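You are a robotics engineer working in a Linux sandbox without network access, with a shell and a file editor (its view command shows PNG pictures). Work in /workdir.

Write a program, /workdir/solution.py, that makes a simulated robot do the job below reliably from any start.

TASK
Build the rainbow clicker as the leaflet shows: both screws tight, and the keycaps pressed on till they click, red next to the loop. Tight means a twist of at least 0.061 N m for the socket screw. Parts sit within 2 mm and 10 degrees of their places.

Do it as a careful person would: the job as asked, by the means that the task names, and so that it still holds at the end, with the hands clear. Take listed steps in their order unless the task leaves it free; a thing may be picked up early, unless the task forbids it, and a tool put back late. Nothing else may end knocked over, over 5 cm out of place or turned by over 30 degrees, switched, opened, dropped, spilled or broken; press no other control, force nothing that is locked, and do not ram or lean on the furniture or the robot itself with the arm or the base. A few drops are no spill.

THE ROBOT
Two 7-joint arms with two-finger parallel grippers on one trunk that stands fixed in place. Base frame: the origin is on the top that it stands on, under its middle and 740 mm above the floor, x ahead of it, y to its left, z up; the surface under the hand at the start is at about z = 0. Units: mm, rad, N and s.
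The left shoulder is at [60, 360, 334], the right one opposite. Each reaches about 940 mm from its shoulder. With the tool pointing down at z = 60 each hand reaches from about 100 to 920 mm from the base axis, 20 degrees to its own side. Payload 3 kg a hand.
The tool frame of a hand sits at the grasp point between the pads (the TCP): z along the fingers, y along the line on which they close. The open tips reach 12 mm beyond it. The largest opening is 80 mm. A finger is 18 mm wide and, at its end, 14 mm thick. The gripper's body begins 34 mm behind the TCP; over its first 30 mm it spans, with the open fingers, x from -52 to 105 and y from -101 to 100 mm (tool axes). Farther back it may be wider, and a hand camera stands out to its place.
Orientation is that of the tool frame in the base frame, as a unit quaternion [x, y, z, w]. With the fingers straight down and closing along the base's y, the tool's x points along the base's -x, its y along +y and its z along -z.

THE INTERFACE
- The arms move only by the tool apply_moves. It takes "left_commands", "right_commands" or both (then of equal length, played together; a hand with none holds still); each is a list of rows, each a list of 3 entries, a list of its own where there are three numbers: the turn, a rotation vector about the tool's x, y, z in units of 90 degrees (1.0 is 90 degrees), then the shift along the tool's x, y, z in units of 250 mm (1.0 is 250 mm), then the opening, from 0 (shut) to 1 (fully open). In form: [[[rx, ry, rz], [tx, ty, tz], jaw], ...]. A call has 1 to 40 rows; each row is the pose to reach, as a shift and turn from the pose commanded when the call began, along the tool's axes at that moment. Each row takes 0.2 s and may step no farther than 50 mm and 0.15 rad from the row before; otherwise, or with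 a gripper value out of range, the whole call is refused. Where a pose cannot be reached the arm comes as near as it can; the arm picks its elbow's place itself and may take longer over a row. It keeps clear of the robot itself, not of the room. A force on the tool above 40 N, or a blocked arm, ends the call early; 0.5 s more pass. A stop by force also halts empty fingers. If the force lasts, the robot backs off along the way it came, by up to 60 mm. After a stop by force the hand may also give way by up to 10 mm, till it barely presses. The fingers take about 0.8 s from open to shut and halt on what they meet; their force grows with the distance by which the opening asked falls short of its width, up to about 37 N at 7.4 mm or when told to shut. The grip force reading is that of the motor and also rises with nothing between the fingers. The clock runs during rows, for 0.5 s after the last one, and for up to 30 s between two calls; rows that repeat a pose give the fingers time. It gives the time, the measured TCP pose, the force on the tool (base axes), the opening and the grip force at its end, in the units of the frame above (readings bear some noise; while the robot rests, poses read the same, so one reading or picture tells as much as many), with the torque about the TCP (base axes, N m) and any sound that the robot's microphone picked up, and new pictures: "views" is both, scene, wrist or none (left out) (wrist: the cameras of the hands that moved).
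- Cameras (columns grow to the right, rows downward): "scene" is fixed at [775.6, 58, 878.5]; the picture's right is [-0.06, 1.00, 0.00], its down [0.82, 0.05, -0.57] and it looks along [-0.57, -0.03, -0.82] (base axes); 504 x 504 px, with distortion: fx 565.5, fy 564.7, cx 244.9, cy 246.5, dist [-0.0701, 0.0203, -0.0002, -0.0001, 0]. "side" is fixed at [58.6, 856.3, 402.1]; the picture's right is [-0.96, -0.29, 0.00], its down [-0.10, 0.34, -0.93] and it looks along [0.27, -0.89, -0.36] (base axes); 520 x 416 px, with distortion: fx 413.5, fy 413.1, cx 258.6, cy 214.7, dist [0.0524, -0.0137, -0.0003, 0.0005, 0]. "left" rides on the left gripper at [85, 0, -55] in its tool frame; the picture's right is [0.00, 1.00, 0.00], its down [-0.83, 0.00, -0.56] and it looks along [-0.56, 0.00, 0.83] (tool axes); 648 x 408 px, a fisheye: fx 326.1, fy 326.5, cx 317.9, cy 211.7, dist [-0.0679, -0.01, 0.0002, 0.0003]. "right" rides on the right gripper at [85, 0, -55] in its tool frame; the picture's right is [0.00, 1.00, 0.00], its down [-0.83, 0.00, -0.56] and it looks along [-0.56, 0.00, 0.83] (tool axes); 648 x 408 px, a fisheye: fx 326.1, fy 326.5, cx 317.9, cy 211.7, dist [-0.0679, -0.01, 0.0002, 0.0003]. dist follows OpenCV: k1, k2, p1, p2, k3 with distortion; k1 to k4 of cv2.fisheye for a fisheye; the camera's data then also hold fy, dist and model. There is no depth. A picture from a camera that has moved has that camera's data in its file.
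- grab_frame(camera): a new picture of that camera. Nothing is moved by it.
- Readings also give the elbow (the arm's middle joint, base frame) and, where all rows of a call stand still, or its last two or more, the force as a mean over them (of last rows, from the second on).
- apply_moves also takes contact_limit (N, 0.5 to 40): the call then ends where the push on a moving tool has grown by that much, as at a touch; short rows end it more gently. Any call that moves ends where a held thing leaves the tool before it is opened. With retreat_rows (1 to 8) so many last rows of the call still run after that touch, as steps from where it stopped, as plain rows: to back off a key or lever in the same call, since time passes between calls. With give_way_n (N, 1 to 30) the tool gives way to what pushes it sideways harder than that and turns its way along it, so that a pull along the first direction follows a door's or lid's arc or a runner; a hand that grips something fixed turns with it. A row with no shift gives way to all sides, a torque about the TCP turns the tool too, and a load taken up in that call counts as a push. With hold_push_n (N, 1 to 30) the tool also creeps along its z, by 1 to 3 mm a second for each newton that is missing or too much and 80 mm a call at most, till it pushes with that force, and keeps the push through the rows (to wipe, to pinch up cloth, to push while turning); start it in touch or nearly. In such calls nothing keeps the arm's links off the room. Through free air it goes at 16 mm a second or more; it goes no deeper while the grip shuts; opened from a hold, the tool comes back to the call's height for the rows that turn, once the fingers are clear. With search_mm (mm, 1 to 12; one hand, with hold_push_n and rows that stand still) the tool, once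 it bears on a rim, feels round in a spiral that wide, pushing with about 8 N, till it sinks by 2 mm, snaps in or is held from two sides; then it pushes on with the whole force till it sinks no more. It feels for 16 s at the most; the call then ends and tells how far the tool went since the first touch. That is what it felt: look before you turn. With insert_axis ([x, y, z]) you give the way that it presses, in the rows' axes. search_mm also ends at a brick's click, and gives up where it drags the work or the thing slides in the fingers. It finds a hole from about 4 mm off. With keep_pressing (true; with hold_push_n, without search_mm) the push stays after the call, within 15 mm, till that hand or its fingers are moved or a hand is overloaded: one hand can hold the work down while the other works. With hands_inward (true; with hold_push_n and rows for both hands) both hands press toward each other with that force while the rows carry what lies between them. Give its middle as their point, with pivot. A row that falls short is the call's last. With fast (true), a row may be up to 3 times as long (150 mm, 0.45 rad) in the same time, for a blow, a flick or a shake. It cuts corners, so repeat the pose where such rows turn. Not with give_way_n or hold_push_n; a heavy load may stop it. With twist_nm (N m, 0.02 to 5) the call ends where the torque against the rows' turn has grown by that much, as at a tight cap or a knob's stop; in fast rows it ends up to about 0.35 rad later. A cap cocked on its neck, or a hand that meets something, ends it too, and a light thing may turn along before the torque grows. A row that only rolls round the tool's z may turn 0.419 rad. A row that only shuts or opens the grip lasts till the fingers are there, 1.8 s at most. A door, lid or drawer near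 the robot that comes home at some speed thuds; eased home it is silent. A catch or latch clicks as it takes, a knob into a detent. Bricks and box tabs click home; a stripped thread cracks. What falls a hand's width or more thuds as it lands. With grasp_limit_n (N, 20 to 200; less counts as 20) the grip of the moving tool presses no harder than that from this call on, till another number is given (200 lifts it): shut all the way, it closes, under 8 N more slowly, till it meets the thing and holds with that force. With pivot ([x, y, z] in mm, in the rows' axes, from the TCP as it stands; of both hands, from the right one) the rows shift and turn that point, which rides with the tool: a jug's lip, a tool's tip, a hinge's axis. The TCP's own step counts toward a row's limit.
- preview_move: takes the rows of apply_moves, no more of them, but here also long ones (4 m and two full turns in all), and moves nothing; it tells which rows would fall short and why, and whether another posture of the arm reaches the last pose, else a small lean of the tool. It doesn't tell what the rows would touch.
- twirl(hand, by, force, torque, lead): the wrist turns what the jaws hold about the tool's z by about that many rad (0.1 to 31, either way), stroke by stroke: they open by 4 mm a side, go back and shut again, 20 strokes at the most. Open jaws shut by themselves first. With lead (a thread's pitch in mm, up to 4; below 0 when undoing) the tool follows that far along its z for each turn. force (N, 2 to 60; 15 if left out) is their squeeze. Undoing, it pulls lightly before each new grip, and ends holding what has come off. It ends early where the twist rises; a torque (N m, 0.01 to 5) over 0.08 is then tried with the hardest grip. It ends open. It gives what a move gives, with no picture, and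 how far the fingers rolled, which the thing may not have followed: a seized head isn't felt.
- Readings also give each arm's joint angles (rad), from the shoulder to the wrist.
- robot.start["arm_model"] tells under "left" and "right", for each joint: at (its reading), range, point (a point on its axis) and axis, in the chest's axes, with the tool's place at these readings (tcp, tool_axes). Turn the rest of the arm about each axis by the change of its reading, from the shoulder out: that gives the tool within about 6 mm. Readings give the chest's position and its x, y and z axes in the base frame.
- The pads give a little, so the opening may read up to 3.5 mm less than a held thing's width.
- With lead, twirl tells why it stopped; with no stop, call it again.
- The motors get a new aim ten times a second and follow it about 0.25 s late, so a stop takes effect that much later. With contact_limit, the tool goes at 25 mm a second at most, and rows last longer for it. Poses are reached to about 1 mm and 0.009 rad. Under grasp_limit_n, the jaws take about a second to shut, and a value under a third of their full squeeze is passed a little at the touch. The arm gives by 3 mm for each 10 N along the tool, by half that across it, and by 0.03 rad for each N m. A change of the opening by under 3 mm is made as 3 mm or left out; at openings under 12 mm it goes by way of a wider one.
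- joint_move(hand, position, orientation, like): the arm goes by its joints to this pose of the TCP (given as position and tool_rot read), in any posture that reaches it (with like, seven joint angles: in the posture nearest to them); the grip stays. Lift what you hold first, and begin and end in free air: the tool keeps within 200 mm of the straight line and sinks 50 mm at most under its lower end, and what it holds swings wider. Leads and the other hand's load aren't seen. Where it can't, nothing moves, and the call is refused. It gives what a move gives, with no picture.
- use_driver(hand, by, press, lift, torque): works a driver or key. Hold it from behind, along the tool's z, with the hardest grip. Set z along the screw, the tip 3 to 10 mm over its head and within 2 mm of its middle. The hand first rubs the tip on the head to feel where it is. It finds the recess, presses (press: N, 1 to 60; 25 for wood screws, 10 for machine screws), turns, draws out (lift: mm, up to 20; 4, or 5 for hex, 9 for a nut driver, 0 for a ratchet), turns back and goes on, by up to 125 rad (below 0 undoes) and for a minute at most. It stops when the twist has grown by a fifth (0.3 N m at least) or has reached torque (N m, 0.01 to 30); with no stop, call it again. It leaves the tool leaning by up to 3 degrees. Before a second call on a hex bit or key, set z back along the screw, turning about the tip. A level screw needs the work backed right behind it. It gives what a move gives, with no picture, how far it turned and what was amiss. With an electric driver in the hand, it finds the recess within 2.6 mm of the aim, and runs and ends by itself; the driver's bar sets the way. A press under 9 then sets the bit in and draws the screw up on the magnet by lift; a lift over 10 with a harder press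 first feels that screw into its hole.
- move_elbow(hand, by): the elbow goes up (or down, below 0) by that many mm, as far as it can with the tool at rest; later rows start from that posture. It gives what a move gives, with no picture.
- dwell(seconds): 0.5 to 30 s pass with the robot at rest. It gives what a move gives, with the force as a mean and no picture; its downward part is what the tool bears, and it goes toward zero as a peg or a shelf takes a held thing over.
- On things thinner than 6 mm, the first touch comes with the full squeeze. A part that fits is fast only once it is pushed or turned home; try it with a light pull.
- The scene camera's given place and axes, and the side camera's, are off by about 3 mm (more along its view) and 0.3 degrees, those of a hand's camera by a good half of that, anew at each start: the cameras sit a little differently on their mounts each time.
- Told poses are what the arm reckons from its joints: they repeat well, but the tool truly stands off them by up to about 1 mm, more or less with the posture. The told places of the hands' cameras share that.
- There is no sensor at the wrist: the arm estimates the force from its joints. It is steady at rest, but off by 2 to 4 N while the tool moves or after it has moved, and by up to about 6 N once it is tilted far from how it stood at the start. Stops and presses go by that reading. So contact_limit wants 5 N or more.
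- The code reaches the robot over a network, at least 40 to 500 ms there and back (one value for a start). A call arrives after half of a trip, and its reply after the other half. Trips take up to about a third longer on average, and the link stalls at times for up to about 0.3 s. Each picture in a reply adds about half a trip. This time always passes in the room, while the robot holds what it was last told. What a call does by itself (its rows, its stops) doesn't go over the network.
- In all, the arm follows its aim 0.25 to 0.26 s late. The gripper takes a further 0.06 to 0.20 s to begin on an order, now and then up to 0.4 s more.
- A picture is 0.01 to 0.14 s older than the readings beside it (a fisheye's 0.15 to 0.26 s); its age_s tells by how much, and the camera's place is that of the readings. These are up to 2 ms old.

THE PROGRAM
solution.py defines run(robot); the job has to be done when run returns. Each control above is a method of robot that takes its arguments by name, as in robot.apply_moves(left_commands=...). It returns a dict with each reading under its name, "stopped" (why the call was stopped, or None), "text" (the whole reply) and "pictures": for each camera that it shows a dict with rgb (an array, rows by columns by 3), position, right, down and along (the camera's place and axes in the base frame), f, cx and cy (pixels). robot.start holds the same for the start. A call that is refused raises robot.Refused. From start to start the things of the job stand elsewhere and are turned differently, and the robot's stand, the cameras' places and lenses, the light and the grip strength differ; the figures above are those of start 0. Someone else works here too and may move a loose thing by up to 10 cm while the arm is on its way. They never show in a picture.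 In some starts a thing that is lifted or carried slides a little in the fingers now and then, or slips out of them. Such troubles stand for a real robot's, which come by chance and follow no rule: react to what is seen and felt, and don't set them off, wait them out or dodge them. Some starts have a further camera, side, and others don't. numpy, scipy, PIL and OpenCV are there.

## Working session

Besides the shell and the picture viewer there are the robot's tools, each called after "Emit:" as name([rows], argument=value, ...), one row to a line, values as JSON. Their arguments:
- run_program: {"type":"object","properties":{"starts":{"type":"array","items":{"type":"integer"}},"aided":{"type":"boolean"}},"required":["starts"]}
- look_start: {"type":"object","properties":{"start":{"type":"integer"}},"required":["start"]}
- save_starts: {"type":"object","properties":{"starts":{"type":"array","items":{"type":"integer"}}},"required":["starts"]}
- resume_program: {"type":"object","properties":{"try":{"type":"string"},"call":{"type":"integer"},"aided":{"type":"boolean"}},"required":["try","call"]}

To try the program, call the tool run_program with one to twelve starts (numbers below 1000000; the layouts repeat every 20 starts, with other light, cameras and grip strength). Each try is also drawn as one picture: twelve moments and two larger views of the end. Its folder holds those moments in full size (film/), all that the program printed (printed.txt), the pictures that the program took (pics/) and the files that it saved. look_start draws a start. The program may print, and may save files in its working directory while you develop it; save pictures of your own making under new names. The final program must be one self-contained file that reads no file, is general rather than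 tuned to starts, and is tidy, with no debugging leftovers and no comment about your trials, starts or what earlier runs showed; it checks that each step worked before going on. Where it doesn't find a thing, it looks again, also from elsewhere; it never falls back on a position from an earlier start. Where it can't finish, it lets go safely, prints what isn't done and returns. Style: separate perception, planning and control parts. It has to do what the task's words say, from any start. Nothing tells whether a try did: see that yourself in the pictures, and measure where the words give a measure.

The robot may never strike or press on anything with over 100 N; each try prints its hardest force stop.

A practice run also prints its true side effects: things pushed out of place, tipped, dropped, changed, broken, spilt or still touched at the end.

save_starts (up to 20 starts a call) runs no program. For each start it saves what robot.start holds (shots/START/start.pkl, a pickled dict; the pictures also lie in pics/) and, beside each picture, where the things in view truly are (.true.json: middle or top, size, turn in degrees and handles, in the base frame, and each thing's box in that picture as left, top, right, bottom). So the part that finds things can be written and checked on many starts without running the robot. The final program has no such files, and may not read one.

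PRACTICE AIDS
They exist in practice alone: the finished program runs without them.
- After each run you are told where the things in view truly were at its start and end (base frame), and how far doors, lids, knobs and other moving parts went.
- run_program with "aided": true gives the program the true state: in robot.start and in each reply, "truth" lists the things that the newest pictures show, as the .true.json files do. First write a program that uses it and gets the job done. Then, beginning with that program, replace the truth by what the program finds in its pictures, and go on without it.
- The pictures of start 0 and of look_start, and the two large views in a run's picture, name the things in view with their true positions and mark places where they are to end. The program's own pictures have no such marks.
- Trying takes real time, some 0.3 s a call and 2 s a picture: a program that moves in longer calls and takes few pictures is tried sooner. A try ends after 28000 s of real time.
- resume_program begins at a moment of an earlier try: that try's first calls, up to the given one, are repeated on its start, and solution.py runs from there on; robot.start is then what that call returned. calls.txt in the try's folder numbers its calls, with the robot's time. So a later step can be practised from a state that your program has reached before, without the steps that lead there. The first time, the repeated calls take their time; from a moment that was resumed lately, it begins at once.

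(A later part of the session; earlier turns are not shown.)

```bash
cd /workdir && cat src/7_job.py src/8_steps.py
```

```text
# ======================================================================================
# The job: finding things
# ======================================================================================

# Camera places (for the left hand) and tilts from which the whole table is seen.
SURVEY = [(400, 400, 380, 34), (270, 300, 370, 42), (270, 150, 370, 48), (400, 110, 380, 32)]


class Scout:
    """Takes the cameras round the table and keeps the model of the room up to date."""

    def __init__(self, robot):
        self.arms = {hand: Arm(robot, hand) for hand in HANDS}
        chest = Pose(robot.start["chest position"], turn(turn_vector(np.transpose(robot.start["chest axes"]))))
        self.chains = {hand: Chain(robot.start["arm_model"][hand], chest) for hand in HANDS}
        self.world = self.handling = self.pilot = self.loop_side = None
        self.dead_ends, self.surveys = [], 0

    def survey_poses(self, hand):
        """The poses of a survey; each later survey looks from somewhat elsewhere."""
        stray = min(self.surveys, 1) * leaning(2.4 * self.surveys)[:, 0]
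        for x, y, z, tilt in SURVEY:
            axes = tool_axes(0.3 * stray[1], tilt * DEG)
            yield Pose([x, y * SIDE[hand], z] + 30 * stray - axes @ CAMERA_PLACE, axes)

    def first_survey(self):
        for arm in self.arms.values():
            above = raised(arm.pose, 345)
            arm.follow([between(arm.pose, above), between(above, parking(arm.hand))])
        views = []
        for hand in ("left", "right"):
            for pose in self.survey_poses(hand):
                self.arms[hand].move(pose)
                views.append(self.arms[hand].look())
            if hand == "left":
                self.arms[hand].move(parking(hand))
        self.surveys += 1
        return views

    def survey(self):
        views = []
        for hand in sorted(HANDS, key=lambda hand: hand != self.pilot.active):
            for pose in self.survey_poses(hand):
                with suppress(NoWay):
                    views.append(self.view([Option(0, hand, [pose], 80.0)], "the table"))
        self.surveys += 1
        return views

    def view(self, options, what):
        return self.pilot.take(options, f"see {what}")[1].look()

    def fit_kit(self, views, plate, case, height_slack):
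        """Measures the kit and the cameras; gives the kit's frame and the top plate's pose."""
        (plate, case), mounts = calibrate(views, [PLATE, case_shape()], [plate, case], height_slack)
        kit = Pose([*case.p[:2], (case.p[2] - CASE_HEIGHT + plate.p[2] - PLATE_REST[2]) / 2], leaning(case.yaw))
        for hand, arm in self.arms.items():
            own = [view for view in views if view.hand == hand]
            arm.mount, arm.gains = mounts[hand], arm.gains * white_balance(own, kit)
            for view in own:
                arm.corrected(view)
        return kit, Pose([*plate.p[:2], kit.p[2] + PLATE_REST[2]], plate.R)

    def furnish(self, world, plate, views, active):
        """Takes up a new model of the room, with the parts that the views show."""
        world.parts = [Part(TOP_PLATE, plate, measured=True, flat=True)]
        planner = Planner(self.chains, world)
        self.world, self.handling, self.pilot = world, Handling(planner), Pilot(self.arms, planner, active)
        for kind in STOCK:
            self.note(kind, sightings(views, kind, world))

    def feel_case(self, hand):
        """How much higher than it looks a hand feels the top of the case to be."""
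        option, arm = self.pilot.take(self.handling.touches(self.world.case.p, [hand], 12.0), "touch the case")
        arm.settle(option.poses[1].shifted(UP * 3), tolerance=1)
        arm.press(6)
        error = arm.lowest - self.world.case.p[2]
        arm.nudge(UP * 25)
        return error

    def learn_table(self):
        views = self.first_survey()
        plate = spot_plate(views, 18)
        if plate is None:
            raise Setback("cannot find the kit")
        plate = search(views, PLATE, [plate], lattice(*[np.arange(-4, 5)] * 2, np.arange(-8, 9, 2)))[0]
        kit, plate = self.fit_kit(views, plate, plate @ Pose(UP * CASE_HEIGHT - PLATE_REST), 50)
        scenery = find_leaflet(views, kit), find_cloths(views, kit)
        self.furnish(World(kit, *scenery), plate, views, "right")
        for hand in ("right", "left"):
            for yaw, tilt in np.array([(0, 0), (-80, 10), (0, 40), (90, 0), (170, 10)]) * DEG:
                with suppress(NoWay):
                    views.append(self.view(self.handling.overviews(hand, -SIDE[hand] * yaw, tilt), "the kit"))
        kit, plate = self.fit_kit(views, plate, self.world.case, 50)
        self.world.move_kit(kit)
        self.world.move_case(kit.shifted(UP * CASE_HEIGHT))
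        errors = []
        for hand in ("left", "right"):
            with suppress(NoWay):
                errors.append(self.feel_case(hand))
        rise = UP * np.mean([error for error in errors if abs(error) < 2.8] or [0])
        kit, plate = self.fit_kit(views, plate.shifted(rise), self.world.case.shifted(rise), 0.02)
        self.furnish(World(kit, *scenery), plate, views, self.pilot.active)
        self.loop_side = loop_side(views, self.world.case)

    def note(self, kind, seen):
        """Takes the likeliest of the sightings and of the known loose parts of a kind as its parts."""
        parts = self.world.loose(kind)
        for place, backing in seen:
            if all(norm((place - part.place)[:2]) > 14 for part in parts):
                backing *= 0.6 ** sum(other is kind and norm(place - at) < 14 for other, at in self.dead_ends)
                parts.append(Part(kind, kind.posed(place, np.eye(3)), backing))
        others = [part for part in self.world.parts if part not in parts]
        missing = STOCK.get(kind, 1) - sum(part.kind is kind for part in others)
        spare = 2 if missing and kind in (SWITCH, SCREW) else 0
        self.world.parts = others + sorted(parts, key=lambda part: -part.backing)[:missing + spare]

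    def locate(self, kind):
        """Finds a loose part of a kind and measures how it lies."""
        for attempt in range(4):
            if kind is DRIVER and not self.world.loose(kind):
                self.world.parts.append(Part(kind, self.world.holder, 0.5, flat=True))
            if attempt:
                self.note(kind, sightings(self.survey(), kind, self.world))
            for _ in range(6):
                part = max(self.world.loose(kind), key=lambda part: part.backing, default=None)
                if part and self.examine(part):
                    return part
        raise Lost(f"cannot find the {kind.name}")

    def examine(self, part):
        """Looks at a part from close by. If it is not there, notes what is to be seen round about."""
        kind, place, views = part.kind, part.place, []
        while len(views) < 4:
            views.append(self.view(self.handling.looks(place, views, [part]), f"the {kind.name}"))
            if len(views) < (2 if kind.faces else 3):
                continue
            (pose, score), flat = refit(views, kind, part.pose) if part.flat else (None, 0), True
            if score > kind.convincing:
                break
            seen = sightings(views[-2:], kind, self.world, place, 140)
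            near = [at for at, _ in seen if norm((at - place)[:2]) < 30]
            if near:
                pose, score, flat = fit_part(views, kind, min(near, key=lambda at: norm(at - place)), self.world)
            if not near or score < kind.convincing / 2 or (flat and score > kind.convincing + 0.1):
                break
        if score > kind.convincing:
            part.backing = part.backing if part.measured else max(part.backing, 1.0)
            part.pose, part.flat, part.measured = pose, flat, True
            return True
        self.dead_ends.append((kind, place))
        self.world.parts.remove(part)
        self.note(kind, [(at, 0.8 * backing) for at, backing in seen if backing > 0.35])
        return False


# ======================================================================================
# The job: taking parts and putting them down
# ======================================================================================

# Where to try, in this order, round a place at which something does not go in.
PROBES = np.vstack([np.zeros(3), ring(1, 0, 4)[[0, 2, 1, 3]], ring(2, 0, 2), square(2, 0)])


class Handler(Scout):
    """Takes parts, measures how they sit in the fingers, and puts them down."""

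    def __init__(self, robot):
        super().__init__(robot)
        self.fees = {}

    @property
    def loaded(self):
        """The arm that holds a part, if any."""
        return next((arm for arm in self.arms.values() if arm.load), None)

    def fetch(self, kind, tasks):
        """Takes a part in the hold that its tasks need, laying it down on the way if it lies badly."""
        self.fees = self.handling.fees(kind, tasks)
        arm = self.loaded
        if arm:
            fee = self.handling.least_cost(tasks(arm.hand, arm.load))
            if arm.load.chances > 0 and fee < min(self.fees.values(), default=np.inf) + 50:
                return arm
            self.put_down(arm)
        if not self.fees:
            raise NoWay(f"neither hand can bring the {kind.name} to its place")
        for _ in range(5):
            part = self.locate(kind)
            try:
                grasps = self.handling.final_grasps(part, self.fees) if part.ready else []
                option, arm = self.pilot.take(grasps, f"take the {kind.name}", 110 if kind in STOCK else np.inf)
            except NoWay:
                if part.ready and kind not in STOCK:
                    raise
                self.shift(part)
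            else:
                self.pick(part, option, arm)
                part.chances = 2
                return arm
        raise Setback(f"cannot get the {kind.name} to lie well")

    def shift(self, part):
        """Takes a part in any hold and puts it down where it lies better."""
        grasps, part.backing = self.handling.interim_grasps(part), 0.7 * part.backing
        for _ in range(4):
            try:
                option, arm = self.pilot.take(list(itertools.islice(grasps, 30)), f"get at the {part.kind.name}")
            except NoWay:
                continue
            self.pick(part, option, arm)
            return self.put_down(arm)
        raise NoWay(f"cannot get at the {part.kind.name}")

    def pick(self, part, option, arm):
        kind, (above, grasp) = part.kind, option.poses
        view = arm.look()
        seen, score = refit([view], kind, part.pose)
        if view.sees(part.place) and score < 0:
            self.handling.failures.append(grasp)
            raise Setback(f"the {kind.name} is no longer where it was")
        if part.ready and grasp.R[2, 2] < -0.97 and kind not in (SCREW, DRIVER) and score > kind.convincing / 2:
            above, grasp, part.pose = (seen @ part.pose.inverse @ pose for pose in (above, grasp, part.pose))
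        arm.move(above)
        arm.settle(grasp)
        if kind is SCREW and part.flat:
            arm.press(2.5)
            part.pose = part.pose.shifted(UP * np.clip(arm.lowest - self.world.floor(part.place), -1.5, 1.5))
            arm.nudge(0.5 * UP)
        arm.grip(0.0)
        part.backing, part.measured, part.flat, part.chances = 2.0, False, False, 0
        if not 2.5 < arm.width < option.opening - 3:
            self.handling.failures.append(grasp)
            raise Setback(f"missed the {kind.name}")
        arm.load, part.held = part, squeezed(kind, arm.pose.inverse @ part.pose)
        arm.move(above, reach=10)

    def put_down(self, arm):
        """Frees a hand: the screwdriver goes back in its holder, the plate on its rest, the others on a free spot."""
        part = arm.load
        if part.kind is DRIVER:
            with suppress(NoWay):
                return self.stow(arm)
        if part.kind is TOP_PLATE:
            options = self.handling.homings(arm.hand, part)
        else:
            options = self.handling.releases(arm.hand, part, round(arm.width), self.fees)
        option, _ = self.pilot.take(options, f"lay the {part.kind.name} down")
        arm.settle(option.poses[1].shifted(3 * UP), tolerance=1.5)
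        arm.press(4)
        return self.let_go(arm)

    def stow(self, arm):
        """Stands the screwdriver in its holder."""
        driver, holder = arm.load, self.world.holder
        option, _ = self.pilot.take(self.handling.homings(arm.hand, driver), "reach the holder")
        view = arm.look()
        self.measure_hold(driver, [view])
        seen = align([view], HOLDER, sweep([view], HOLDER, holder, 9), LEVEL)
        if edge_share([view], HOLDER, seen) > 0.55:
            holder = seen
        home = Pose(holder.p, option.poses[1].R @ driver.held.R)
        self.feel_in(arm, home.shifted(UP * 10) @ driver.held.inverse, depth=HOLDER_HEIGHT - 6, spread=1.5)
        arm.press(12)
        self.let_go(arm, rise=50)
        driver.pose, driver.flat = home, True

    def let_go(self, arm, rise=28.0):
        part, arm.load = arm.load, None
        part.pose, part.held = arm.pose @ part.held, None
        arm.grip(max(arm.width + 9, 16))
        arm.nudge(UP * rise)
        return part

    def measure_hold(self, part, views):
        """Measures a held part in the last of some views, and rules it out of them all."""
        kind, pose = part.kind, fit_hold(views[-1], part.kind, part.held)
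        if pose is None:
            raise BadHold(f"the {kind.name} has slid in the fingers")
        part.held = views[-1].tool.inverse @ pose
        for view in views:
            view.cover(kind.boxes(view.tool @ part.held, 0.5))

    def feel_in(self, arm, tool, depth, spread):
        """Lowers the held part by `depth` into its seat, trying a little aside where it meets the rim."""
        mouth = tool.p[2] + depth
        for offset in spread * PROBES:
            arm.settle(tool.shifted(tool.levelled().R @ offset + UP * (depth + 1.5)))
            for level in sorted({mouth - min(depth, 3), tool.p[2]}, reverse=True):
                arm.press(arm.pose.p[2] - level + 1)
                if arm.pose.p[2] > level + 1.4:
                    break
            else:
                return
            arm.nudge(UP * (mouth + 2 - arm.pose.p[2]))
        self.handling.failures.append(tool)
        raise Setback(f"the {arm.load.kind.name} does not go in")

    def recover(self, setback):
        """Gets the hands off the table after a setback, and takes note of what they have lost or run into."""
        if isinstance(setback, Bump) and self.pilot:
            self.handling.failures += self.pilot.latest[:2]
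        for arm in self.arms.values():
            if arm.load and arm.width > 2:
                if arm.load.chances > 0 and isinstance(setback, NoWay):
                    self.handling.handicaps[arm.hand] += 100
                arm.load.chances -= 2 if isinstance(setback, (BadHold, NoWay)) else 1
                arm.nudge(UP * 15)
            elif arm.load:
                part = self.let_go(arm, rise=15)
                part.pose = part.kind.standing(part.pose, self.world.floor(part.place))
            elif arm.pose.p[2] < 150:
                if arm.opening == 0:
                    arm.grip(max(arm.width + 8, 14))
                arm.nudge(UP * 30)


# ======================================================================================
# The job: the steps of the leaflet
# ======================================================================================

# Heights above the top of the case.
SWITCH_SEAT, CAP_SEAT = -5.0, 11.0
LOOSE_SCREW, TIGHT_SCREW = -0.3, -4.5
SOCKET_DEPTH = 3.5
DRIVEN_TIP = TIGHT_SCREW + 16.8 - SOCKET_DEPTH
# The least twist that the arm can tell from its own friction, well above what makes a screw tight (N m).
FIRM_TWIST = 0.25


class Job(Handler):
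    """Builds the clicker step by step, checking each step."""

    def measure_case(self, views):
        shape = clicker_shape(self.world.parts, self.world.surface)
        case = align(views, shape, sweep(views, shape, self.world.case), LEVEL, (2, 2, 1.5))
        if edge_share(views, shape, case) < 0.35:
            raise Setback("the case is not where it was")
        self.world.move_case(case)

    def aim(self, arm, tasks, asides=(0,)):
        """Brings the held part over its task and measures both there; gives the tool's poses for the task."""
        part = arm.load
        option, _ = self.pilot.take(tasks(arm.hand, part), f"bring the {part.kind.name} to its place")
        seats = [self.world.case.inverse @ pose @ part.held for pose in option.poses[1:]]
        views = []
        for aside in asides:
            if aside:
                arm.move(option.poses[0] @ Pose([0, aside, 0]))
            views.append(arm.look())
        self.measure_hold(part, views)
        self.measure_case(views)
        return [self.world.case @ seat @ part.held.inverse for seat in seats]

    def sits(self, views, kind, seat):
        """Whether the views show a part of this kind in a seat."""
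        pose = self.world.case @ seat
        if kind is TOP_PLATE:
            seen, score = refit(views, kind, pose)
        else:
            shape = Shape(standing_out(kind, BASE, self.world.surface - seat.p[2]), pitch=kind.shape.pitch)
            seen = align(views, shape, pose, LEVEL)
            score = agreement(views, shape, seen)[0]
        return score > 0.7 * kind.convincing and norm(seen.p - pose.p) < 2

    def confirm(self, part, seat, views):
        """Checks by eye, from up to four sides, that a part sits in a seat, and takes note of it."""
        while not (views and self.sits(views[-1:], part.kind, seat)):
            if len(views) == 4:
                return False
            views.append(self.view(self.handling.looks(part.place, views, [part]), f"the {part.kind.name}"))
        part.seat, part.pose = seat, self.world.case @ seat
        self.note(part.kind, [])
        return True

    def build_in(self, insert, seat, kind):
        """Puts a part in a seat. One that was lost over the seat may sit in it already."""
        for part in self.world.loose(kind):
            over = not part.measured and norm((part.pose.p - self.world.case(seat.p))[:2]) < 8
            if over and self.confirm(part, seat, []):
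                return
        arm = insert(kind, seat)
        if not self.confirm(self.let_go(arm), seat, [arm.look()]):
            raise Setback(f"the {kind.name} does not sit in its place")

    def insert_switch(self, kind, seat):
        tasks = partial(self.handling.placings, seat, 28)
        arm = self.fetch(kind, tasks)
        self.feel_in(arm, *self.aim(arm, tasks), depth=5, spread=1.2)
        return arm

    def insert_plate(self, kind, seat):
        tasks = partial(self.handling.placings, seat, 26)
        arm = self.fetch(kind, tasks)
        tool, = self.aim(arm, tasks, (-45, 45))
        arm.move(tool.shifted(UP * 20))
        self.feel_in(arm, tool, depth=5, spread=1.2)
        return arm

    def insert_screw(self, kind, seat):
        """Sets a screw's tip in its hole in the plate, through which it drops when let go."""
        tasks = partial(self.handling.placings, raised(seat, PLATE_SEAT), 12)
        arm = self.fetch(kind, tasks)
        tool, = self.aim(arm, tasks, (10,))
        arm.move(tool.shifted(UP * 12))
        self.feel_in(arm, tool.shifted(-UP * 3), depth=3, spread=0.7)
        return arm

    def insert_cap(self, kind, seat):
        """Presses a keycap on its stem till it clicks, or till the fingers slide down its sides."""
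        tasks = partial(self.handling.placings, seat, 24)
        arm = self.fetch(kind, tasks)
        tool, = self.aim(arm, tasks)
        for offset in PROBES[:5]:
            arm.settle(tool.shifted(tool.levelled().R @ offset + UP * 5))
            arm.load.clicked = arm.press_till_click(4)
            if arm.load.clicked or arm.pose.p[2] < tool.p[2] - 2:
                return arm
            arm.nudge(UP * 4)
        self.handling.failures.append(tool)
        raise Setback(f"the {kind.name} does not click")

    def measure_tip(self, arm, tool, spot):
        """Sets the driver's tip down on a spot of the plate to feel its height, then measures it there by eye."""
        driver = arm.load
        arm.settle(tool.shifted(spot + UP * 9 - tool(driver.held.p)), tolerance=2)
        for _ in range(3):
            height = arm.pose.p[2]
            arm.press(6.5)
            if height - arm.pose.p[2] < 5:
                break
        driver.held = arm.pose.inverse @ along_sight(arm.pose @ driver.held, arm.pose(CAMERA_PLACE), spot[2])
        arm.nudge(UP * 3.5)
        view = arm.look()
        driver.held = view.tool.inverse @ fit_tip(view, view.tool @ driver.held)
        view.cover(DRIVER.boxes(view.tool @ driver.held, 0.5))
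        arm.nudge(UP * 13)
        self.measure_case([view])

    def stroke(self, arm, start, angle):
        """Sets the driver in, turns it and comes back. Gives the tip's height and whether the screw stood firm."""
        tip = arm.load.held.p
        arm.settle(start, tolerance=0.4)
        arm.nudge(-UP * 7, pace=2.5)
        if start.p[2] - arm.pose.p[2] > 6.6:
            raise Setback("the key misses the screw")
        firm = (arm.spin(tip, strides(0, angle, 0.28), twist_nm=FIRM_TWIST)
                and arm.spin(tip, strides(0, 0.5, 0.1), twist_nm=FIRM_TWIST))
        height = self.world.case.inverse(arm.pose(tip))[2]
        # A key that is wedged in its socket lifts the work with it; a wiggle lets that drop.
        back = [0, 0] + firm * [-0.06, -0.12, -0.18, -0.09, 0, 0.06, 0.12, 0]
        back += list(strides(0, -arm.turned_from(start), 0.42))
        arm.spin(tip, back, rises=np.minimum(3.5 * np.arange(1, len(back) + 1), 7))
        return height, firm

    def tighten(self, x):
        """Turns a screw till it is down and has stood firm against two strokes."""
        tasks = partial(self.handling.strokes, [x, 0, DRIVEN_TIP])
        screw, = [part for part in self.world.seated(SCREW) if part.seat.p[0] == x]
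        arm = self.fetch(DRIVER, tasks)
        poses = self.aim(arm, tasks)
        sixths, socket = len(poses) - 1, self.world.case.inverse @ poses[0] @ arm.load.held
        self.measure_tip(arm, poses[0], self.world.case([x - 13 * np.sign(x), 0, PLATE_SEAT]))
        tool = self.world.case @ socket @ arm.load.held.inverse
        arm.move(tool.shifted(UP * 14))
        lowest, firm, misses = [DRIVEN_TIP + LOOSE_SCREW - TIGHT_SCREW], 0, 0
        while firm < 2:
            start = tool.shifted(0.8 * PROBES[misses % 5] + UP * (lowest[-1] + 5 - DRIVEN_TIP))
            height, stood = self.stroke(arm, start, stroke_angle(sixths))
            misses += height > lowest[-1] + 1.5
            lowest.append(np.clip(height, DRIVEN_TIP, lowest[-1]))
            firm += stood and height < DRIVEN_TIP + 2.5
            if firm < 2 and len(lowest) > 28 // sixths and lowest[-28 // sixths] - lowest[-1] < 0.3:
                self.handling.failures.append(tool)
                raise Setback("the screw does not turn")
        screw.seat = Pose([x, 0, TIGHT_SCREW])
        arm.load.chances = 2
        arm.nudge(UP * 20)

    def return_driver(self):
        if self.loaded:
            self.stow(self.loaded)
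        for _ in range(3):
            driver = self.locate(DRIVER)
            if driver.ready:
                return
            self.shift(driver)
        raise Setback("the screwdriver does not stay in its holder")

    def fit_cap(self, kind):
        """Presses a keycap on; if it has not clicked while it was held, once more with the fingertips."""
        if not self.world.seated(kind):
            self.build_in(self.insert_cap, Pose([-self.loop_side * POCKETS[CAPS.index(kind)], 0, CAP_SEAT]), kind)
        cap, = self.world.seated(kind)
        if not cap.clicked:
            top = cap.pose(2 * kind.middle)
            option, arm = self.pilot.take(self.handling.touches(top, HANDS, 4.0), f"press the {kind.name}")
            arm.settle(option.poses[1].shifted(UP * 4), tolerance=1)
            cap.clicked = arm.press_till_click(3)
            arm.nudge(UP * 25)
        if not cap.clicked:
            cap.seat, cap.measured, cap.flat = None, True, True
            raise Setback(f"the {kind.name} does not click")

    def steps(self):
        yield "finding the kit", self.learn_table
        for number, x in enumerate(POCKETS, 1):
            yield f"switch {number}", partial(self.build_in, self.insert_switch, Pose([x, 0, SWITCH_SEAT]), SWITCH)
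        yield "the top plate", partial(self.build_in, self.insert_plate, Pose(UP * PLATE_SEAT), TOP_PLATE)
        for number, x in enumerate(SCREW_HOLES, 1):
            yield f"screw {number}", partial(self.build_in, self.insert_screw, Pose([x, 0, LOOSE_SCREW]), SCREW)
        for number, x in enumerate(SCREW_HOLES, 1):
            yield f"tightening screw {number}", partial(self.tighten, x)
        yield "putting the screwdriver back", self.return_driver
        for kind in CAPS:
            yield f"the {kind.name}", partial(self.fit_cap, kind)

    def attempt(self, step, patience=14):
        """Does a step, trying anew after each setback as long as the patience lasts."""
        if self.handling:
            self.handling.handicaps = dict.fromkeys(HANDS, 0)
        while True:
            try:
                return step()
            except Setback as setback:
                self.recover(setback)
                patience -= setback.weight
                if patience <= 0:
                    raise

    def withdraw(self):
        """Puts down whatever is still held and takes the hands clear."""
        if self.loaded:
            self.put_down(self.loaded)
        if self.pilot:
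            self.pilot.park()

    def build(self):
        steps = list(self.steps())
        try:
            while steps:
                self.attempt(steps[0][1])
                steps.pop(0)
            print("The clicker is built.")
        except Setback as setback:
            print(f"Gave up: {setback}. Not done: {', '.join(name for name, _ in steps)}.")
        try:
            self.attempt(self.withdraw, patience=6)
        except Setback as setback:
            print(f"The hands are not clear: {setback}.")


def run(robot):
    Job(robot).build()
```

```bash
cd /workdir && cat src/4_planning.py
```

```text
# ======================================================================================
# Planning: the model of the room
# ======================================================================================

BASE = Pose()
SWITCH_FRAMES = lattice([-155, -200, -245], [10, 65], [0])
SCREW_STANDS = lattice([-155, -205], [130], [0])
LITTER, OPEN_AIR, SHOULDER_ROOM = 14.0, 300.0, 146.0
SIDE = {"left": 1, "right": -1}
OTHER = {"left": "right", "right": "left"}


class Boxes:
    """Several boxes, laid out for quick distance checks."""

    def __init__(self, boxes):
        self.p, self.R = np.array([b.pose.p for b in boxes]), np.array([b.pose.R for b in boxes])
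        self.half, self.margin = np.array([b.half for b in boxes]), np.array([b.margin for b in boxes])

    def distances(self, points):
        local = np.einsum("nmi,mij->nmj", points[:, None] - self.p, self.R)
        return norm(np.maximum(np.abs(local) - self.half, 0), axis=2) - self.margin

    def gap(self, body, frame, most=20.0):
        """The least room between these boxes and those of a body in a frame; below 0 if they overlap."""
        centres = frame(body.p)
        near = self.distances(centres) - (norm(body.half, axis=1) + body.margin)[:, None] < most
        theirs, mine = np.nonzero(near)
        if not len(mine):
            return most
        pairs = [(centres[theirs], frame.R @ body.R[theirs], body.half[theirs]),
                 (self.p[mine], self.R[mine], self.half[mine])]
        nearest = [centres[theirs]]
        for p, R, half in pairs[::-1] * 2:
            local = np.clip(np.einsum("ni,nij->nj", nearest[-1] - p, R), -half, half)
            nearest.append(p + np.einsum("nij,nj->ni", R, local))
        first, second = (R.transpose(0, 2, 1) for _, R, _ in pairs)
        axes = unit(np.hstack([first, second, (nearest[-1] - nearest[-2])[:, None],
                               cross(first[:, :, None], second[:, None]).reshape(-1, 9, 3)]) + 1e-7)
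        apart = np.abs(np.einsum("nki,ni->nk", axes, pairs[0][0] - pairs[1][0]))
        for _, R, half in pairs:
            apart -= (np.abs(axes @ R) * half[:, None]).sum(2)
        return min(most, (apart.max(1) - body.margin[theirs] - self.margin[mine]).min())


class World:
    """What is known to stand where."""

    def __init__(self, kit, leaflet, cloths):
        self.kit, self.case, self.parts = kit, kit.shifted(UP * CASE_HEIGHT), []
        self.table = kit.p[2] - MAT_THICKNESS
        self.base_plates = [Box(BASE, (-104, 262 * side, -20), (155, 458 * side, 0)) for side in (-1, 1)]
        self.scenery = cloths + [Box(leaflet, (0, -LEAFLET_WIDTH / 2, 0),
                                     (150, LEAFLET_WIDTH / 2, LEAFLET_HEIGHT), 6)]
        self.robot = [Box(BASE, (-22, -22, -20), (22, 22, 25), 32), Box(BASE, (-120, -25, 40), (68, 25, 107), 6),
                      Box(Pose(UP * 107, leaning(np.pi, 17 * DEG)), (0, 0, 0), (0, 0, 700), 26)]
        for side in (-1, 1):
            self.robot += [Box(BASE, (60, 360 * side, 0), (60, 360 * side, 340), 68),
                           Box(BASE, (-95, 265 * side, 0), (60, 455 * side, 40))]
        self.move_kit(kit)

    def move_kit(self, kit):
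        """Puts the mat, with all that is on it, somewhere else."""
        for part in self.parts:
            if self.floors[1].distance(part.pose.p) < 16:
                part.pose = kit @ self.kit.inverse @ part.pose
        self.kit, self.holder = kit, kit @ Pose(HOLDER_PLACE)
        self.floors = [Box(BASE, (-2000, -2000, -500), (2000, 2000, self.table)),
                       Box(kit, (-270, -60, -20), (270, 180, 0))]
        self.fixtures = ([Box(kit, at - (11, 11, 0), at + (11, 11, 2.5), 0.5) for at in SWITCH_FRAMES]
                         + [Box(kit, at - (5, 5, 0), at + (5, 5, 9), 1.4) for at in SCREW_STANDS]
                         + [Box(kit, (x - 4, 65, 0), (x + 4, 115, 9), 0.5) for x in (-52, 52)]
                         + [Box(kit, (-255, -58, -1), (-165, -38, 0)), Box(kit, (-64, -25, 0), (64, 25, 9), 0.5),
                            Box(kit, (-120, -10, 0), (120, 10, CASE_HEIGHT)),
                            Box(self.holder, (-11, -11, 0), (11, 11, HOLDER_HEIGHT), 1)])

    def move_case(self, case):
        """Takes note of a new measurement of the case; if that is well off, the mat has slid."""
        ends = lattice(SCREW_HOLES, [0], [0])
        if norm((case(ends) - self.kit(ends))[:, :2], axis=1).mean() > 3:
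            self.move_kit(case.shifted(-UP * CASE_HEIGHT))
        self.case = case
        for part in self.parts:
            if part.seat:
                part.pose = case @ part.seat

    @property
    def surface(self):
        """How far the top of the clicker's body, as built so far, lies above that of the case."""
        return PLATE_SEAT * len(self.seated(TOP_PLATE))

    @property
    def body(self):
        return Box(self.case, (-104, -19, -CASE_HEIGHT), (104, 19, self.surface))

    def loose(self, kind):
        return [part for part in self.parts if part.kind is kind and part.seat is None and part.held is None]

    def seated(self, kind):
        return [part for part in self.parts if part.kind is kind and part.seat]

    def floor(self, points, more=()):
        """The height of the table, the mat, the clicker or some more boxes at some places."""
        height = np.full(np.shape(points)[:-1], self.table)
        for box in [*self.floors[1:], self.body, *more]:
            over = (np.abs(box.pose.inverse(points))[..., :2] < box.half[:2]).all(-1)
            height = np.where(over, np.maximum(height, box.pose.p[2] + box.half[2]), height)
        return height

    def blinds(self, kind, paint):
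        """Boxes round the known things that could be taken for a part by this paint."""
        boxes = self.scenery + self.robot + (self.fixtures if paint not in PAINTS else [])
        alike = {"stem": ("stem", "blue"), "blue": ("stem", "blue")}.get(paint, [paint])
        for part in self.parts:
            if part.held is None and (part.seat or (part.kind is not kind and part.kind.width > kind.width)):
                solids = zip(part.kind.boxes(part.pose, 1 if part.measured else 3), part.kind.shape.solids)
                boxes += [box for box, (own, _) in solids if own in alike or paint not in PAINTS]
        return boxes

    def swallows(self, kind, pose):
        corners = pose(kind.middle + 0.85 * (kind.corners - kind.middle))
        return (corners[:, 2] < self.floor(corners) - 0.5).any()

    def bears(self, kind, pose, floor):
        """Whether a part can lie in this pose on a floor of that height."""
        return abs(self.floor(pose(kind.middle)) - floor) < 0.1 and not self.swallows(kind, pose)

    def props(self, kind, pose):
        """Whether a part in this pose touches two things that could hold it up."""
        others = [part for part in self.parts if part.kind is kind and norm(part.place - pose(kind.middle)) < 8]
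        body = Boxes(kind.boxes(BASE))
        near = [box for box in self.floors + self.obstacles(others) if box.distance(pose(kind.corners)).min() < 20]
        return sum(Boxes([box]).gap(body, pose) < 1.5 for box in near) >= 2 and not self.swallows(kind, pose)

    def uneven(self, place):
        """Whether there is a step or a fixture near a place that a part could lean on."""
        heights = self.floor(place + ring(16, 0))
        return np.ptp(heights) > 1.5 or any(box.distance(place) < 16 for box in self.fixtures + self.scenery)

    def obstacles(self, but=()):
        """Boxes round all that stands on the table. A screwdriver not seen elsewhere is taken to be at home."""
        boxes = self.scenery + self.robot + self.fixtures + [self.body]
        if not any(part.kind is DRIVER and (part.held or part.measured) for part in [*self.parts, *but]):
            boxes += DRIVER.boxes(self.holder, 4)
        for part in self.parts:
            if part.held is None and part not in but:
                boxes += part.kind.boxes(part.pose, 0.3 if part.seat else 1 if part.measured else 4)
        return boxes

    def hidden(self, eye, points, boxes=None):
        return np.any([box.hides(eye, points) for box in boxes or self.scenery + self.robot], 0)


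# ======================================================================================
# Planning: arms and routes
# ======================================================================================

# The middles of the camera, the palm and the fingers, by which the robot keeps a hand clear of itself.
HAND_POINTS = np.array([(77, 0, -76), (0, -58, -76), (0, 0, -76), (0, 58, -76), (0, -41, -23), (0, 41, -23)])
# Short and long moves of the shoulder and the elbow in all directions.
JOINT_STEPS = np.vstack([size * unit(lattice(*[(-1, 0, 1)] * 4, [0], [0], [0])) for size in (0.12, 0.3, 0.6, 1.0)])


class Chain:
    """The joints of one arm."""

    def __init__(self, model, chest):
        self.zero = np.array(model["at"])
        self.low, self.high = np.array(model["range"]).T
        self.points, self.axes = chest(model["point"]), unit(model["axis"] @ chest.R.T)
        self.tool = chest @ Pose(model["tcp"], turn(turn_vector(np.transpose(model["tool_axes"]))))

    def forward(self, joints):
        """The tool's pose, and a point and the direction of each joint's axis."""
        R, p, points, axes = np.eye(3), np.zeros(3), [], []
        for point, axis, angle in zip(self.points, self.axes, joints - self.zero):
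            points.append(R @ point + p)
            axes.append(R @ axis)
            R = R @ turn(axis * angle)
            p = points[-1] - R @ point
        return Pose(p, R) @ self.tool, np.array(points), np.array(axes)

    def spare(self, joints):
        """How far the joint that is nearest to a limit stands from it."""
        return np.minimum(joints - self.low, self.high - joints).min()

    def height(self, joints):
        """How high the hand is, or the room that the wrist needs below it."""
        tool, points, _ = self.forward(joints)
        return min(tool.p[2], points[4, 2] - 160)

    def fold_gap(self, joints):
        """How far the wrist and the hand are from where the robot stops them short of their own shoulder."""
        tool, points, axes = self.forward(joints)
        wrist = [tool(-240 * UP), points[4] + 57 * axes[5], points[4] - 57 * axes[5]]
        offsets = np.vstack([*wrist, tool(HAND_POINTS[:4])]) - points[1]
        return norm(offsets - np.outer(np.clip(offsets @ axes[1], -83, 83), axes[1]), axis=1).min() - 120

    def strain(self, joints):
        """How awkward a posture is: a twisted or straight wrist, a stretched or folded arm, a joint near its limit."""
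        return (25 * ramp(abs(joints[4]), 0.6, 1.6) + 12 * ramp(abs(joints[5]), 0.4, 0.1) + 4 * abs(joints[2])
                + 30 * ramp(joints[3], 2.1, 0.8) + 40 * ramp(self.fold_gap(joints), 30, 0)
                + np.interp(self.spare(joints), (0.03, 0.12, 0.3), (45, 6, 0)))

    def swivel(self, joints):
        """How far the elbow stands out of the upright plane through the shoulder and the wrist."""
        _, points, _ = self.forward(joints)
        return abs((points[3] - points[0]) @ unit(cross(UP, points[4] - points[0])))

    def solve(self, target, joints, steps=8, easing=0):
        """Joints near the given ones that reach the target, or None.

        In the first `easing` steps the elbow also moves to keep joints off their limits.
        """
        for step in range(steps):
            tool, points, axes = self.forward(joints)
            error = np.r_[(target.p - tool.p) / 300, cv2.Rodrigues(target.R @ tool.R.T)[0][:, 0]]
            if step >= easing and norm(error) < 2e-3:
                return joints
            jacobian = np.vstack([cross(axes, tool.p - points).T / 300, axes.T])
            inverse = jacobian.T @ np.linalg.inv(jacobian @ jacobian.T + 1e-3 * np.eye(6))
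            change = inverse @ error
            if step < easing:
                wish = ramp(joints - self.low, 0.5, 0) - ramp(self.high - joints, 0.5, 0)
                wish[2] -= 0.3 * joints[2]
                change += 0.4 * (wish - inverse @ (jacobian @ wish))
            joints = np.clip(joints + change / max(1, norm(change) / 0.6), self.low, self.high)
        return None

    def follow(self, poses, joints):
        """The joints along a run of close poses, or None if one of them comes to a limit."""
        track, least = [], min(0.03, self.spare(joints) - 0.02)
        for pose in poses:
            reached = self.solve(pose, joints)
            if reached is None or self.spare(reached) < least or np.abs(reached - joints).max() > 0.6:
                return None
            track.append(joints := reached)
        return track

    def postures(self, target):
        """Ways to reach a pose: with the wrist behind the hand and, near the shoulder, beyond it."""
        out = target([0, 0, -207]) - self.points[0]
        if norm(out) > 805:
            return
        aim = np.arctan2(out[1], out[0]) * np.sign(self.axes[0, 2])
        wrists = [(0.0, 0.6)] + ([(2.5, -0.3), (-2.5, -0.3), (1.4, 0.3), (-1.4, 0.3)] if norm(out[:2]) < 320 else [])
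        for roll, bend in wrists:
            seed = np.array([aim, 0.2, 0.0, 2.5, roll, bend, -0.8])
            tool, _, axes = self.forward(seed)
            spin = turn_vector(target.R @ tool.R.T @ turn(swing(target.R[:, 2], tool.R[:, 2])))
            seed[6] += spin @ target.R[:, 2] * (axes[6] @ tool.R[:, 2])
            joints = self.solve(target, seed, steps=24, easing=16)
            if joints is not None and self.spare(joints) > 0.04:
                yield joints

    def balls(self, joints):
        """Centres and radii of balls that cover the arm from the hand to the shoulder."""
        tool, points, _ = self.forward(joints)
        centres = np.vstack([tool([[0, 0, -135], [0, 0, -205]]), np.linspace(points[4], points[3], 6),
                             np.linspace(points[2], points[1], 4)])
        return centres, np.r_[55, 60, 65, [75] * 9]


@lru_cache(maxsize=None)
def hand_body(opening, kind=None, held=None):
    """The boxes of a hand, and of the part that it holds, in the tool's frame."""
    camera = Pose(CAMERA_PLACE, turn([0, -34 * DEG, 0]))
    return Boxes(finger_boxes(BASE, opening) + (kind.boxes(held) if kind else []) + [
        palm_box(BASE), Box(BASE, (-32, -101, -110), (32, 101, -60), 1),
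        Box(BASE, (-52, -25, -79), (-27, 25, -41), 0.5), Box(BASE, (20, -12, -100), (88, 12, -68), 1),
        Box(camera, (-8, -14, -25), (19.5, 14, -3), 1)])


def base_gap(tool):
    """How far a hand is from where the robot stops it short of an arm's base."""
    x, y, z = tool(HAND_POINTS).T
    foot = norm([x - 72, np.abs(y + 2) - 360, np.maximum(z - 129, 0)], axis=0)
    return (np.minimum(foot, np.hypot(x - 60, np.abs(y) - 360) + 20) - (124, 139, 144, 139, 124, 124)).min()


def between(start, end, long_way=False, reach=45.0, twist=0.14):
    """Close poses from one tool pose up to another. The long way turns round the other way."""
    leans = [swing(-UP, pose.R[:, 2]) for pose in (start, end)]
    first, last = (turn(-lean) @ pose.R for lean, pose in zip(leans, (start, end)))
    yaw = Pose(R=last @ first.T).yaw
    yaw -= long_way * np.copysign(2 * np.pi, yaw)
    count = int(max(norm(end.p - start.p) / reach, (abs(yaw) + norm(leans[1] - leans[0])) / twist)) + 1
    return [Pose(start.p + (end.p - start.p) * share,
                 turn(leans[0] + (leans[1] - leans[0]) * share) @ turn(UP * yaw * share) @ first)
            for share in np.arange(1, count + 1) / count]


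def raised(pose, height):
    return pose.shifted(UP * max(0.0, height - pose.p[2]))


def inward(pose, way):
    """A pose moved toward the middle of the table, by that much at most."""
    shift = ([400, 0, 0] - pose.p) * [1, 1, 0]
    return pose.shifted(shift * min(1, way / (norm(shift) + 1e-9)))


def parking(hand):
    return Pose([380, 540 * SIDE[hand], 430], tool_axes(0))


@dataclass(eq=False)
class Option:
    """One way to do something: a hand goes to the first of the poses, then on through the others."""
    cost: float
    hand: str
    poses: list
    opening: float = None


@dataclass(eq=False)
class Route:
    """Legs of close poses, then postures that the arm goes to by its joints."""
    legs: list
    postures: tuple = ()


class Planner:
    """Finds ways for one arm through the world while the other is parked."""

    def __init__(self, chains, world):
        self.chains, self.world = chains, world
        self.parked, self.usual = {}, {hand: next(chain.postures(parking(hand))) for hand, chain in chains.items()}
        for hand, chain in chains.items():
            centres, radii = chain.balls(self.usual[hand])
            self.parked[hand] = [Box(BASE, c, c, r) for c, r in zip(centres, [*radii[:-1], SHOULDER_ROOM])]
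            self.parked[hand] += [Box(BASE, centres[-1], centres[-1] - UP * 180, 84),
                                  Box(parking(hand), (-52, -101, -110), (113, 101, 12), 10)]

    def room(self, hand, but=(), litter=0.0):
        """What is in a hand's way, with the floors raised by the height of `litter` that nobody has seen."""
        floors = [box.moved(Pose(UP * litter)) for box in self.world.floors]
        return Boxes(floors + self.world.obstacles(but) + self.parked[OTHER[hand]])

    def track(self, hand, poses, joints, room, leeway=0.0):
        """The joints along a run of close poses, if the arm's links get through it freely."""
        track = min(map(base_gap, poses)) > min(0, base_gap(poses[0])) - 1 and self.chains[hand].follow(poses, joints)
        if track and all(self.link_gap(hand, step, room) >= leeway for step in track):
            return track
        return None

    def link_gap(self, hand, joints, room):
        centres, radii = self.chains[hand].balls(joints)
        return min(self.chains[hand].fold_gap(joints), *(room.distances(centres[:7]).min(1) - radii[:7]))

    @staticmethod
    def clears(poses, ends, body, room):
        """Whether a hand keeps its distance along some poses. Near the ends, as much as it has there will do."""
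        ends = [(end.p, room.gap(body, end) - 0.5) for end in ends]
        return all(room.gap(body, pose, 10) >= min(10, *(gap + 0.1 * norm(pose.p - end) for end, gap in ends))
                   for pose in poses)

    @staticmethod
    def onward(poses):
        return [poses[0]] + [p for a, b in zip(poses, poses[1:]) for p in between(a, b, twist=0.3)]

    def postures(self, hand, poses):
        """The postures from which an arm can go through the poses."""
        if min(map(base_gap, poses)) < 1.5:
            return
        room = self.room(hand)
        for joints in self.chains[hand].postures(poses[0]):
            if self.track(hand, self.onward(poses), joints, room) is not None:
                yield joints

    def detours(self, hand, start, goal):
        """Corners of ways from the start to the goal, lowest first."""
        yield []
        lowest = max(start.p[2], goal.p[2])
        heights = [lowest + 1] + [h for h in (100, 160, 240, 340, 430) if h > lowest + 20]
        for height in heights:
            yield [raised(start, height), raised(goal, height)]
        for height in [h for h in heights if h > 150]:
            ends = [raised(inward(pose, 100), height) for pose in (start, goal)]
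            yield ends
            for axes in (goal.R, start.R, tool_axes(0)):
                yield [ends[0], Pose([400, 100 * SIDE[hand], height], axes), ends[1]]

    def trace(self, hand, stops, joints, body, room, long_way=False, posture=None):
        """The legs between some stops and the joints at the last, if the arm gets there freely and near a posture."""
        spans = [(a, b, long_way and index == max(0, len(stops) - 3))
                 for index, (a, b) in enumerate(zip(stops, stops[1:]))]
        path = stops[:1] + [pose for span in spans for pose in between(*span, twist=0.3)]
        track = self.track(hand, path, joints, room, min(0, self.link_gap(hand, joints, room)) - 3)
        if not track or (posture is not None and np.abs(track[-1] - posture)[3:].max() > 1.1):
            return None
        poses = (pose for span in spans for pose in between(*span, reach=15))
        if not self.clears(poses, (stops[0], stops[-1]), body, room):
            return None
        return [between(*span) for span in spans], track[-1]

    def passable(self, hand, postures, body, room):
        """Whether an arm gets freely from each of some postures to the next by its joints."""
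        steps = np.vstack([np.linspace(a, b, int(np.abs(b - a)[:6].max() / 0.06) + 8)
                           for a, b in zip(postures, postures[1:])])
        leeway = min(0, self.link_gap(hand, steps[0], room)) - 3
        poses = (self.chains[hand].forward(step)[0] for step in steps)
        return (self.clears(poses, [next(poses)], body, room)
                and all(self.link_gap(hand, step, room) > leeway for step in steps[::-2]))

    def routes(self, option, posture, start, joints, body):
        """Free routes to an option's first pose, from which the arm can go on through the others."""
        hand, goal = option.hand, option.poses[0]
        room = self.room(hand, litter=LITTER)
        for corners, long_way in itertools.product(self.detours(hand, start, goal), (False, True)):
            way = self.trace(hand, [start, *corners, goal], joints, body, room, long_way, posture)
            if way and self.track(hand, self.onward(option.poses), way[1], self.room(hand), -3):
                yield Route(way[0])

    def unfolding(self, hand, joints, body, room, height):
        """Postures from a given one on that gain height and room, up to one with the hand at a height; or None."""
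        chain, postures = self.chains[hand], [joints]

        def gain(posture):
            return (min(chain.height(posture), height) + 2 * min(chain.fold_gap(posture), 60)
                    - 20 * norm(posture - postures[-1]))

        while chain.height(postures[-1]) < height - 30:
            steps = sorted((step for step in postures[-1] + JOINT_STEPS if chain.spare(step) > 0.01), key=gain)[:-60:-1]
            postures.append(next((step for step in steps if self.passable(hand, [postures[-1], step], body, room)), None))
            if postures[-1] is None or len(postures) > 5:
                return None
        return postures

    def ascents(self, hand, pose, joints, body, room):
        """Routes up into the open air. Where a straight lift falls short, the arm unfolds for the rest."""
        tops = [raised(inward(pose, way), OPEN_AIR) for way in (0, 160)]
        lifts = [pose.shifted(UP * rise) for rise in (100, 60, 25)] + [pose @ Pose(-UP * 80), pose]
        for corner in tops + lifts:
            way = self.trace(hand, [pose, corner], joints, body, room)
            for height in (OPEN_AIR, OPEN_AIR + 120) if way else ():
                postures = self.unfolding(hand, way[1], body, room, height)
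                if postures:
                    yield Route(way[0], postures)

    def changes(self, option, posture, start, joints, body):
        """Routes that rise into the open air and come down in the posture for the option's first pose.

        Near the shoulder the wrist has no room to turn over, so these also lead by way of the parking place.
        """
        hand = option.hand
        room = self.room(hand, litter=LITTER)
        falls = list(itertools.islice(self.ascents(hand, option.poses[0], posture, body, room), 4))
        for rise in self.ascents(hand, start, joints, body, room) if falls else ():
            for detour, fall in itertools.product(([], [self.usual[hand]]), falls):
                if self.passable(hand, [rise.postures[-1], *detour, fall.postures[-1]], body, room):
                    yield Route(rise.legs, rise.postures[1:] + detour + fall.postures[::-1])
                    break
```

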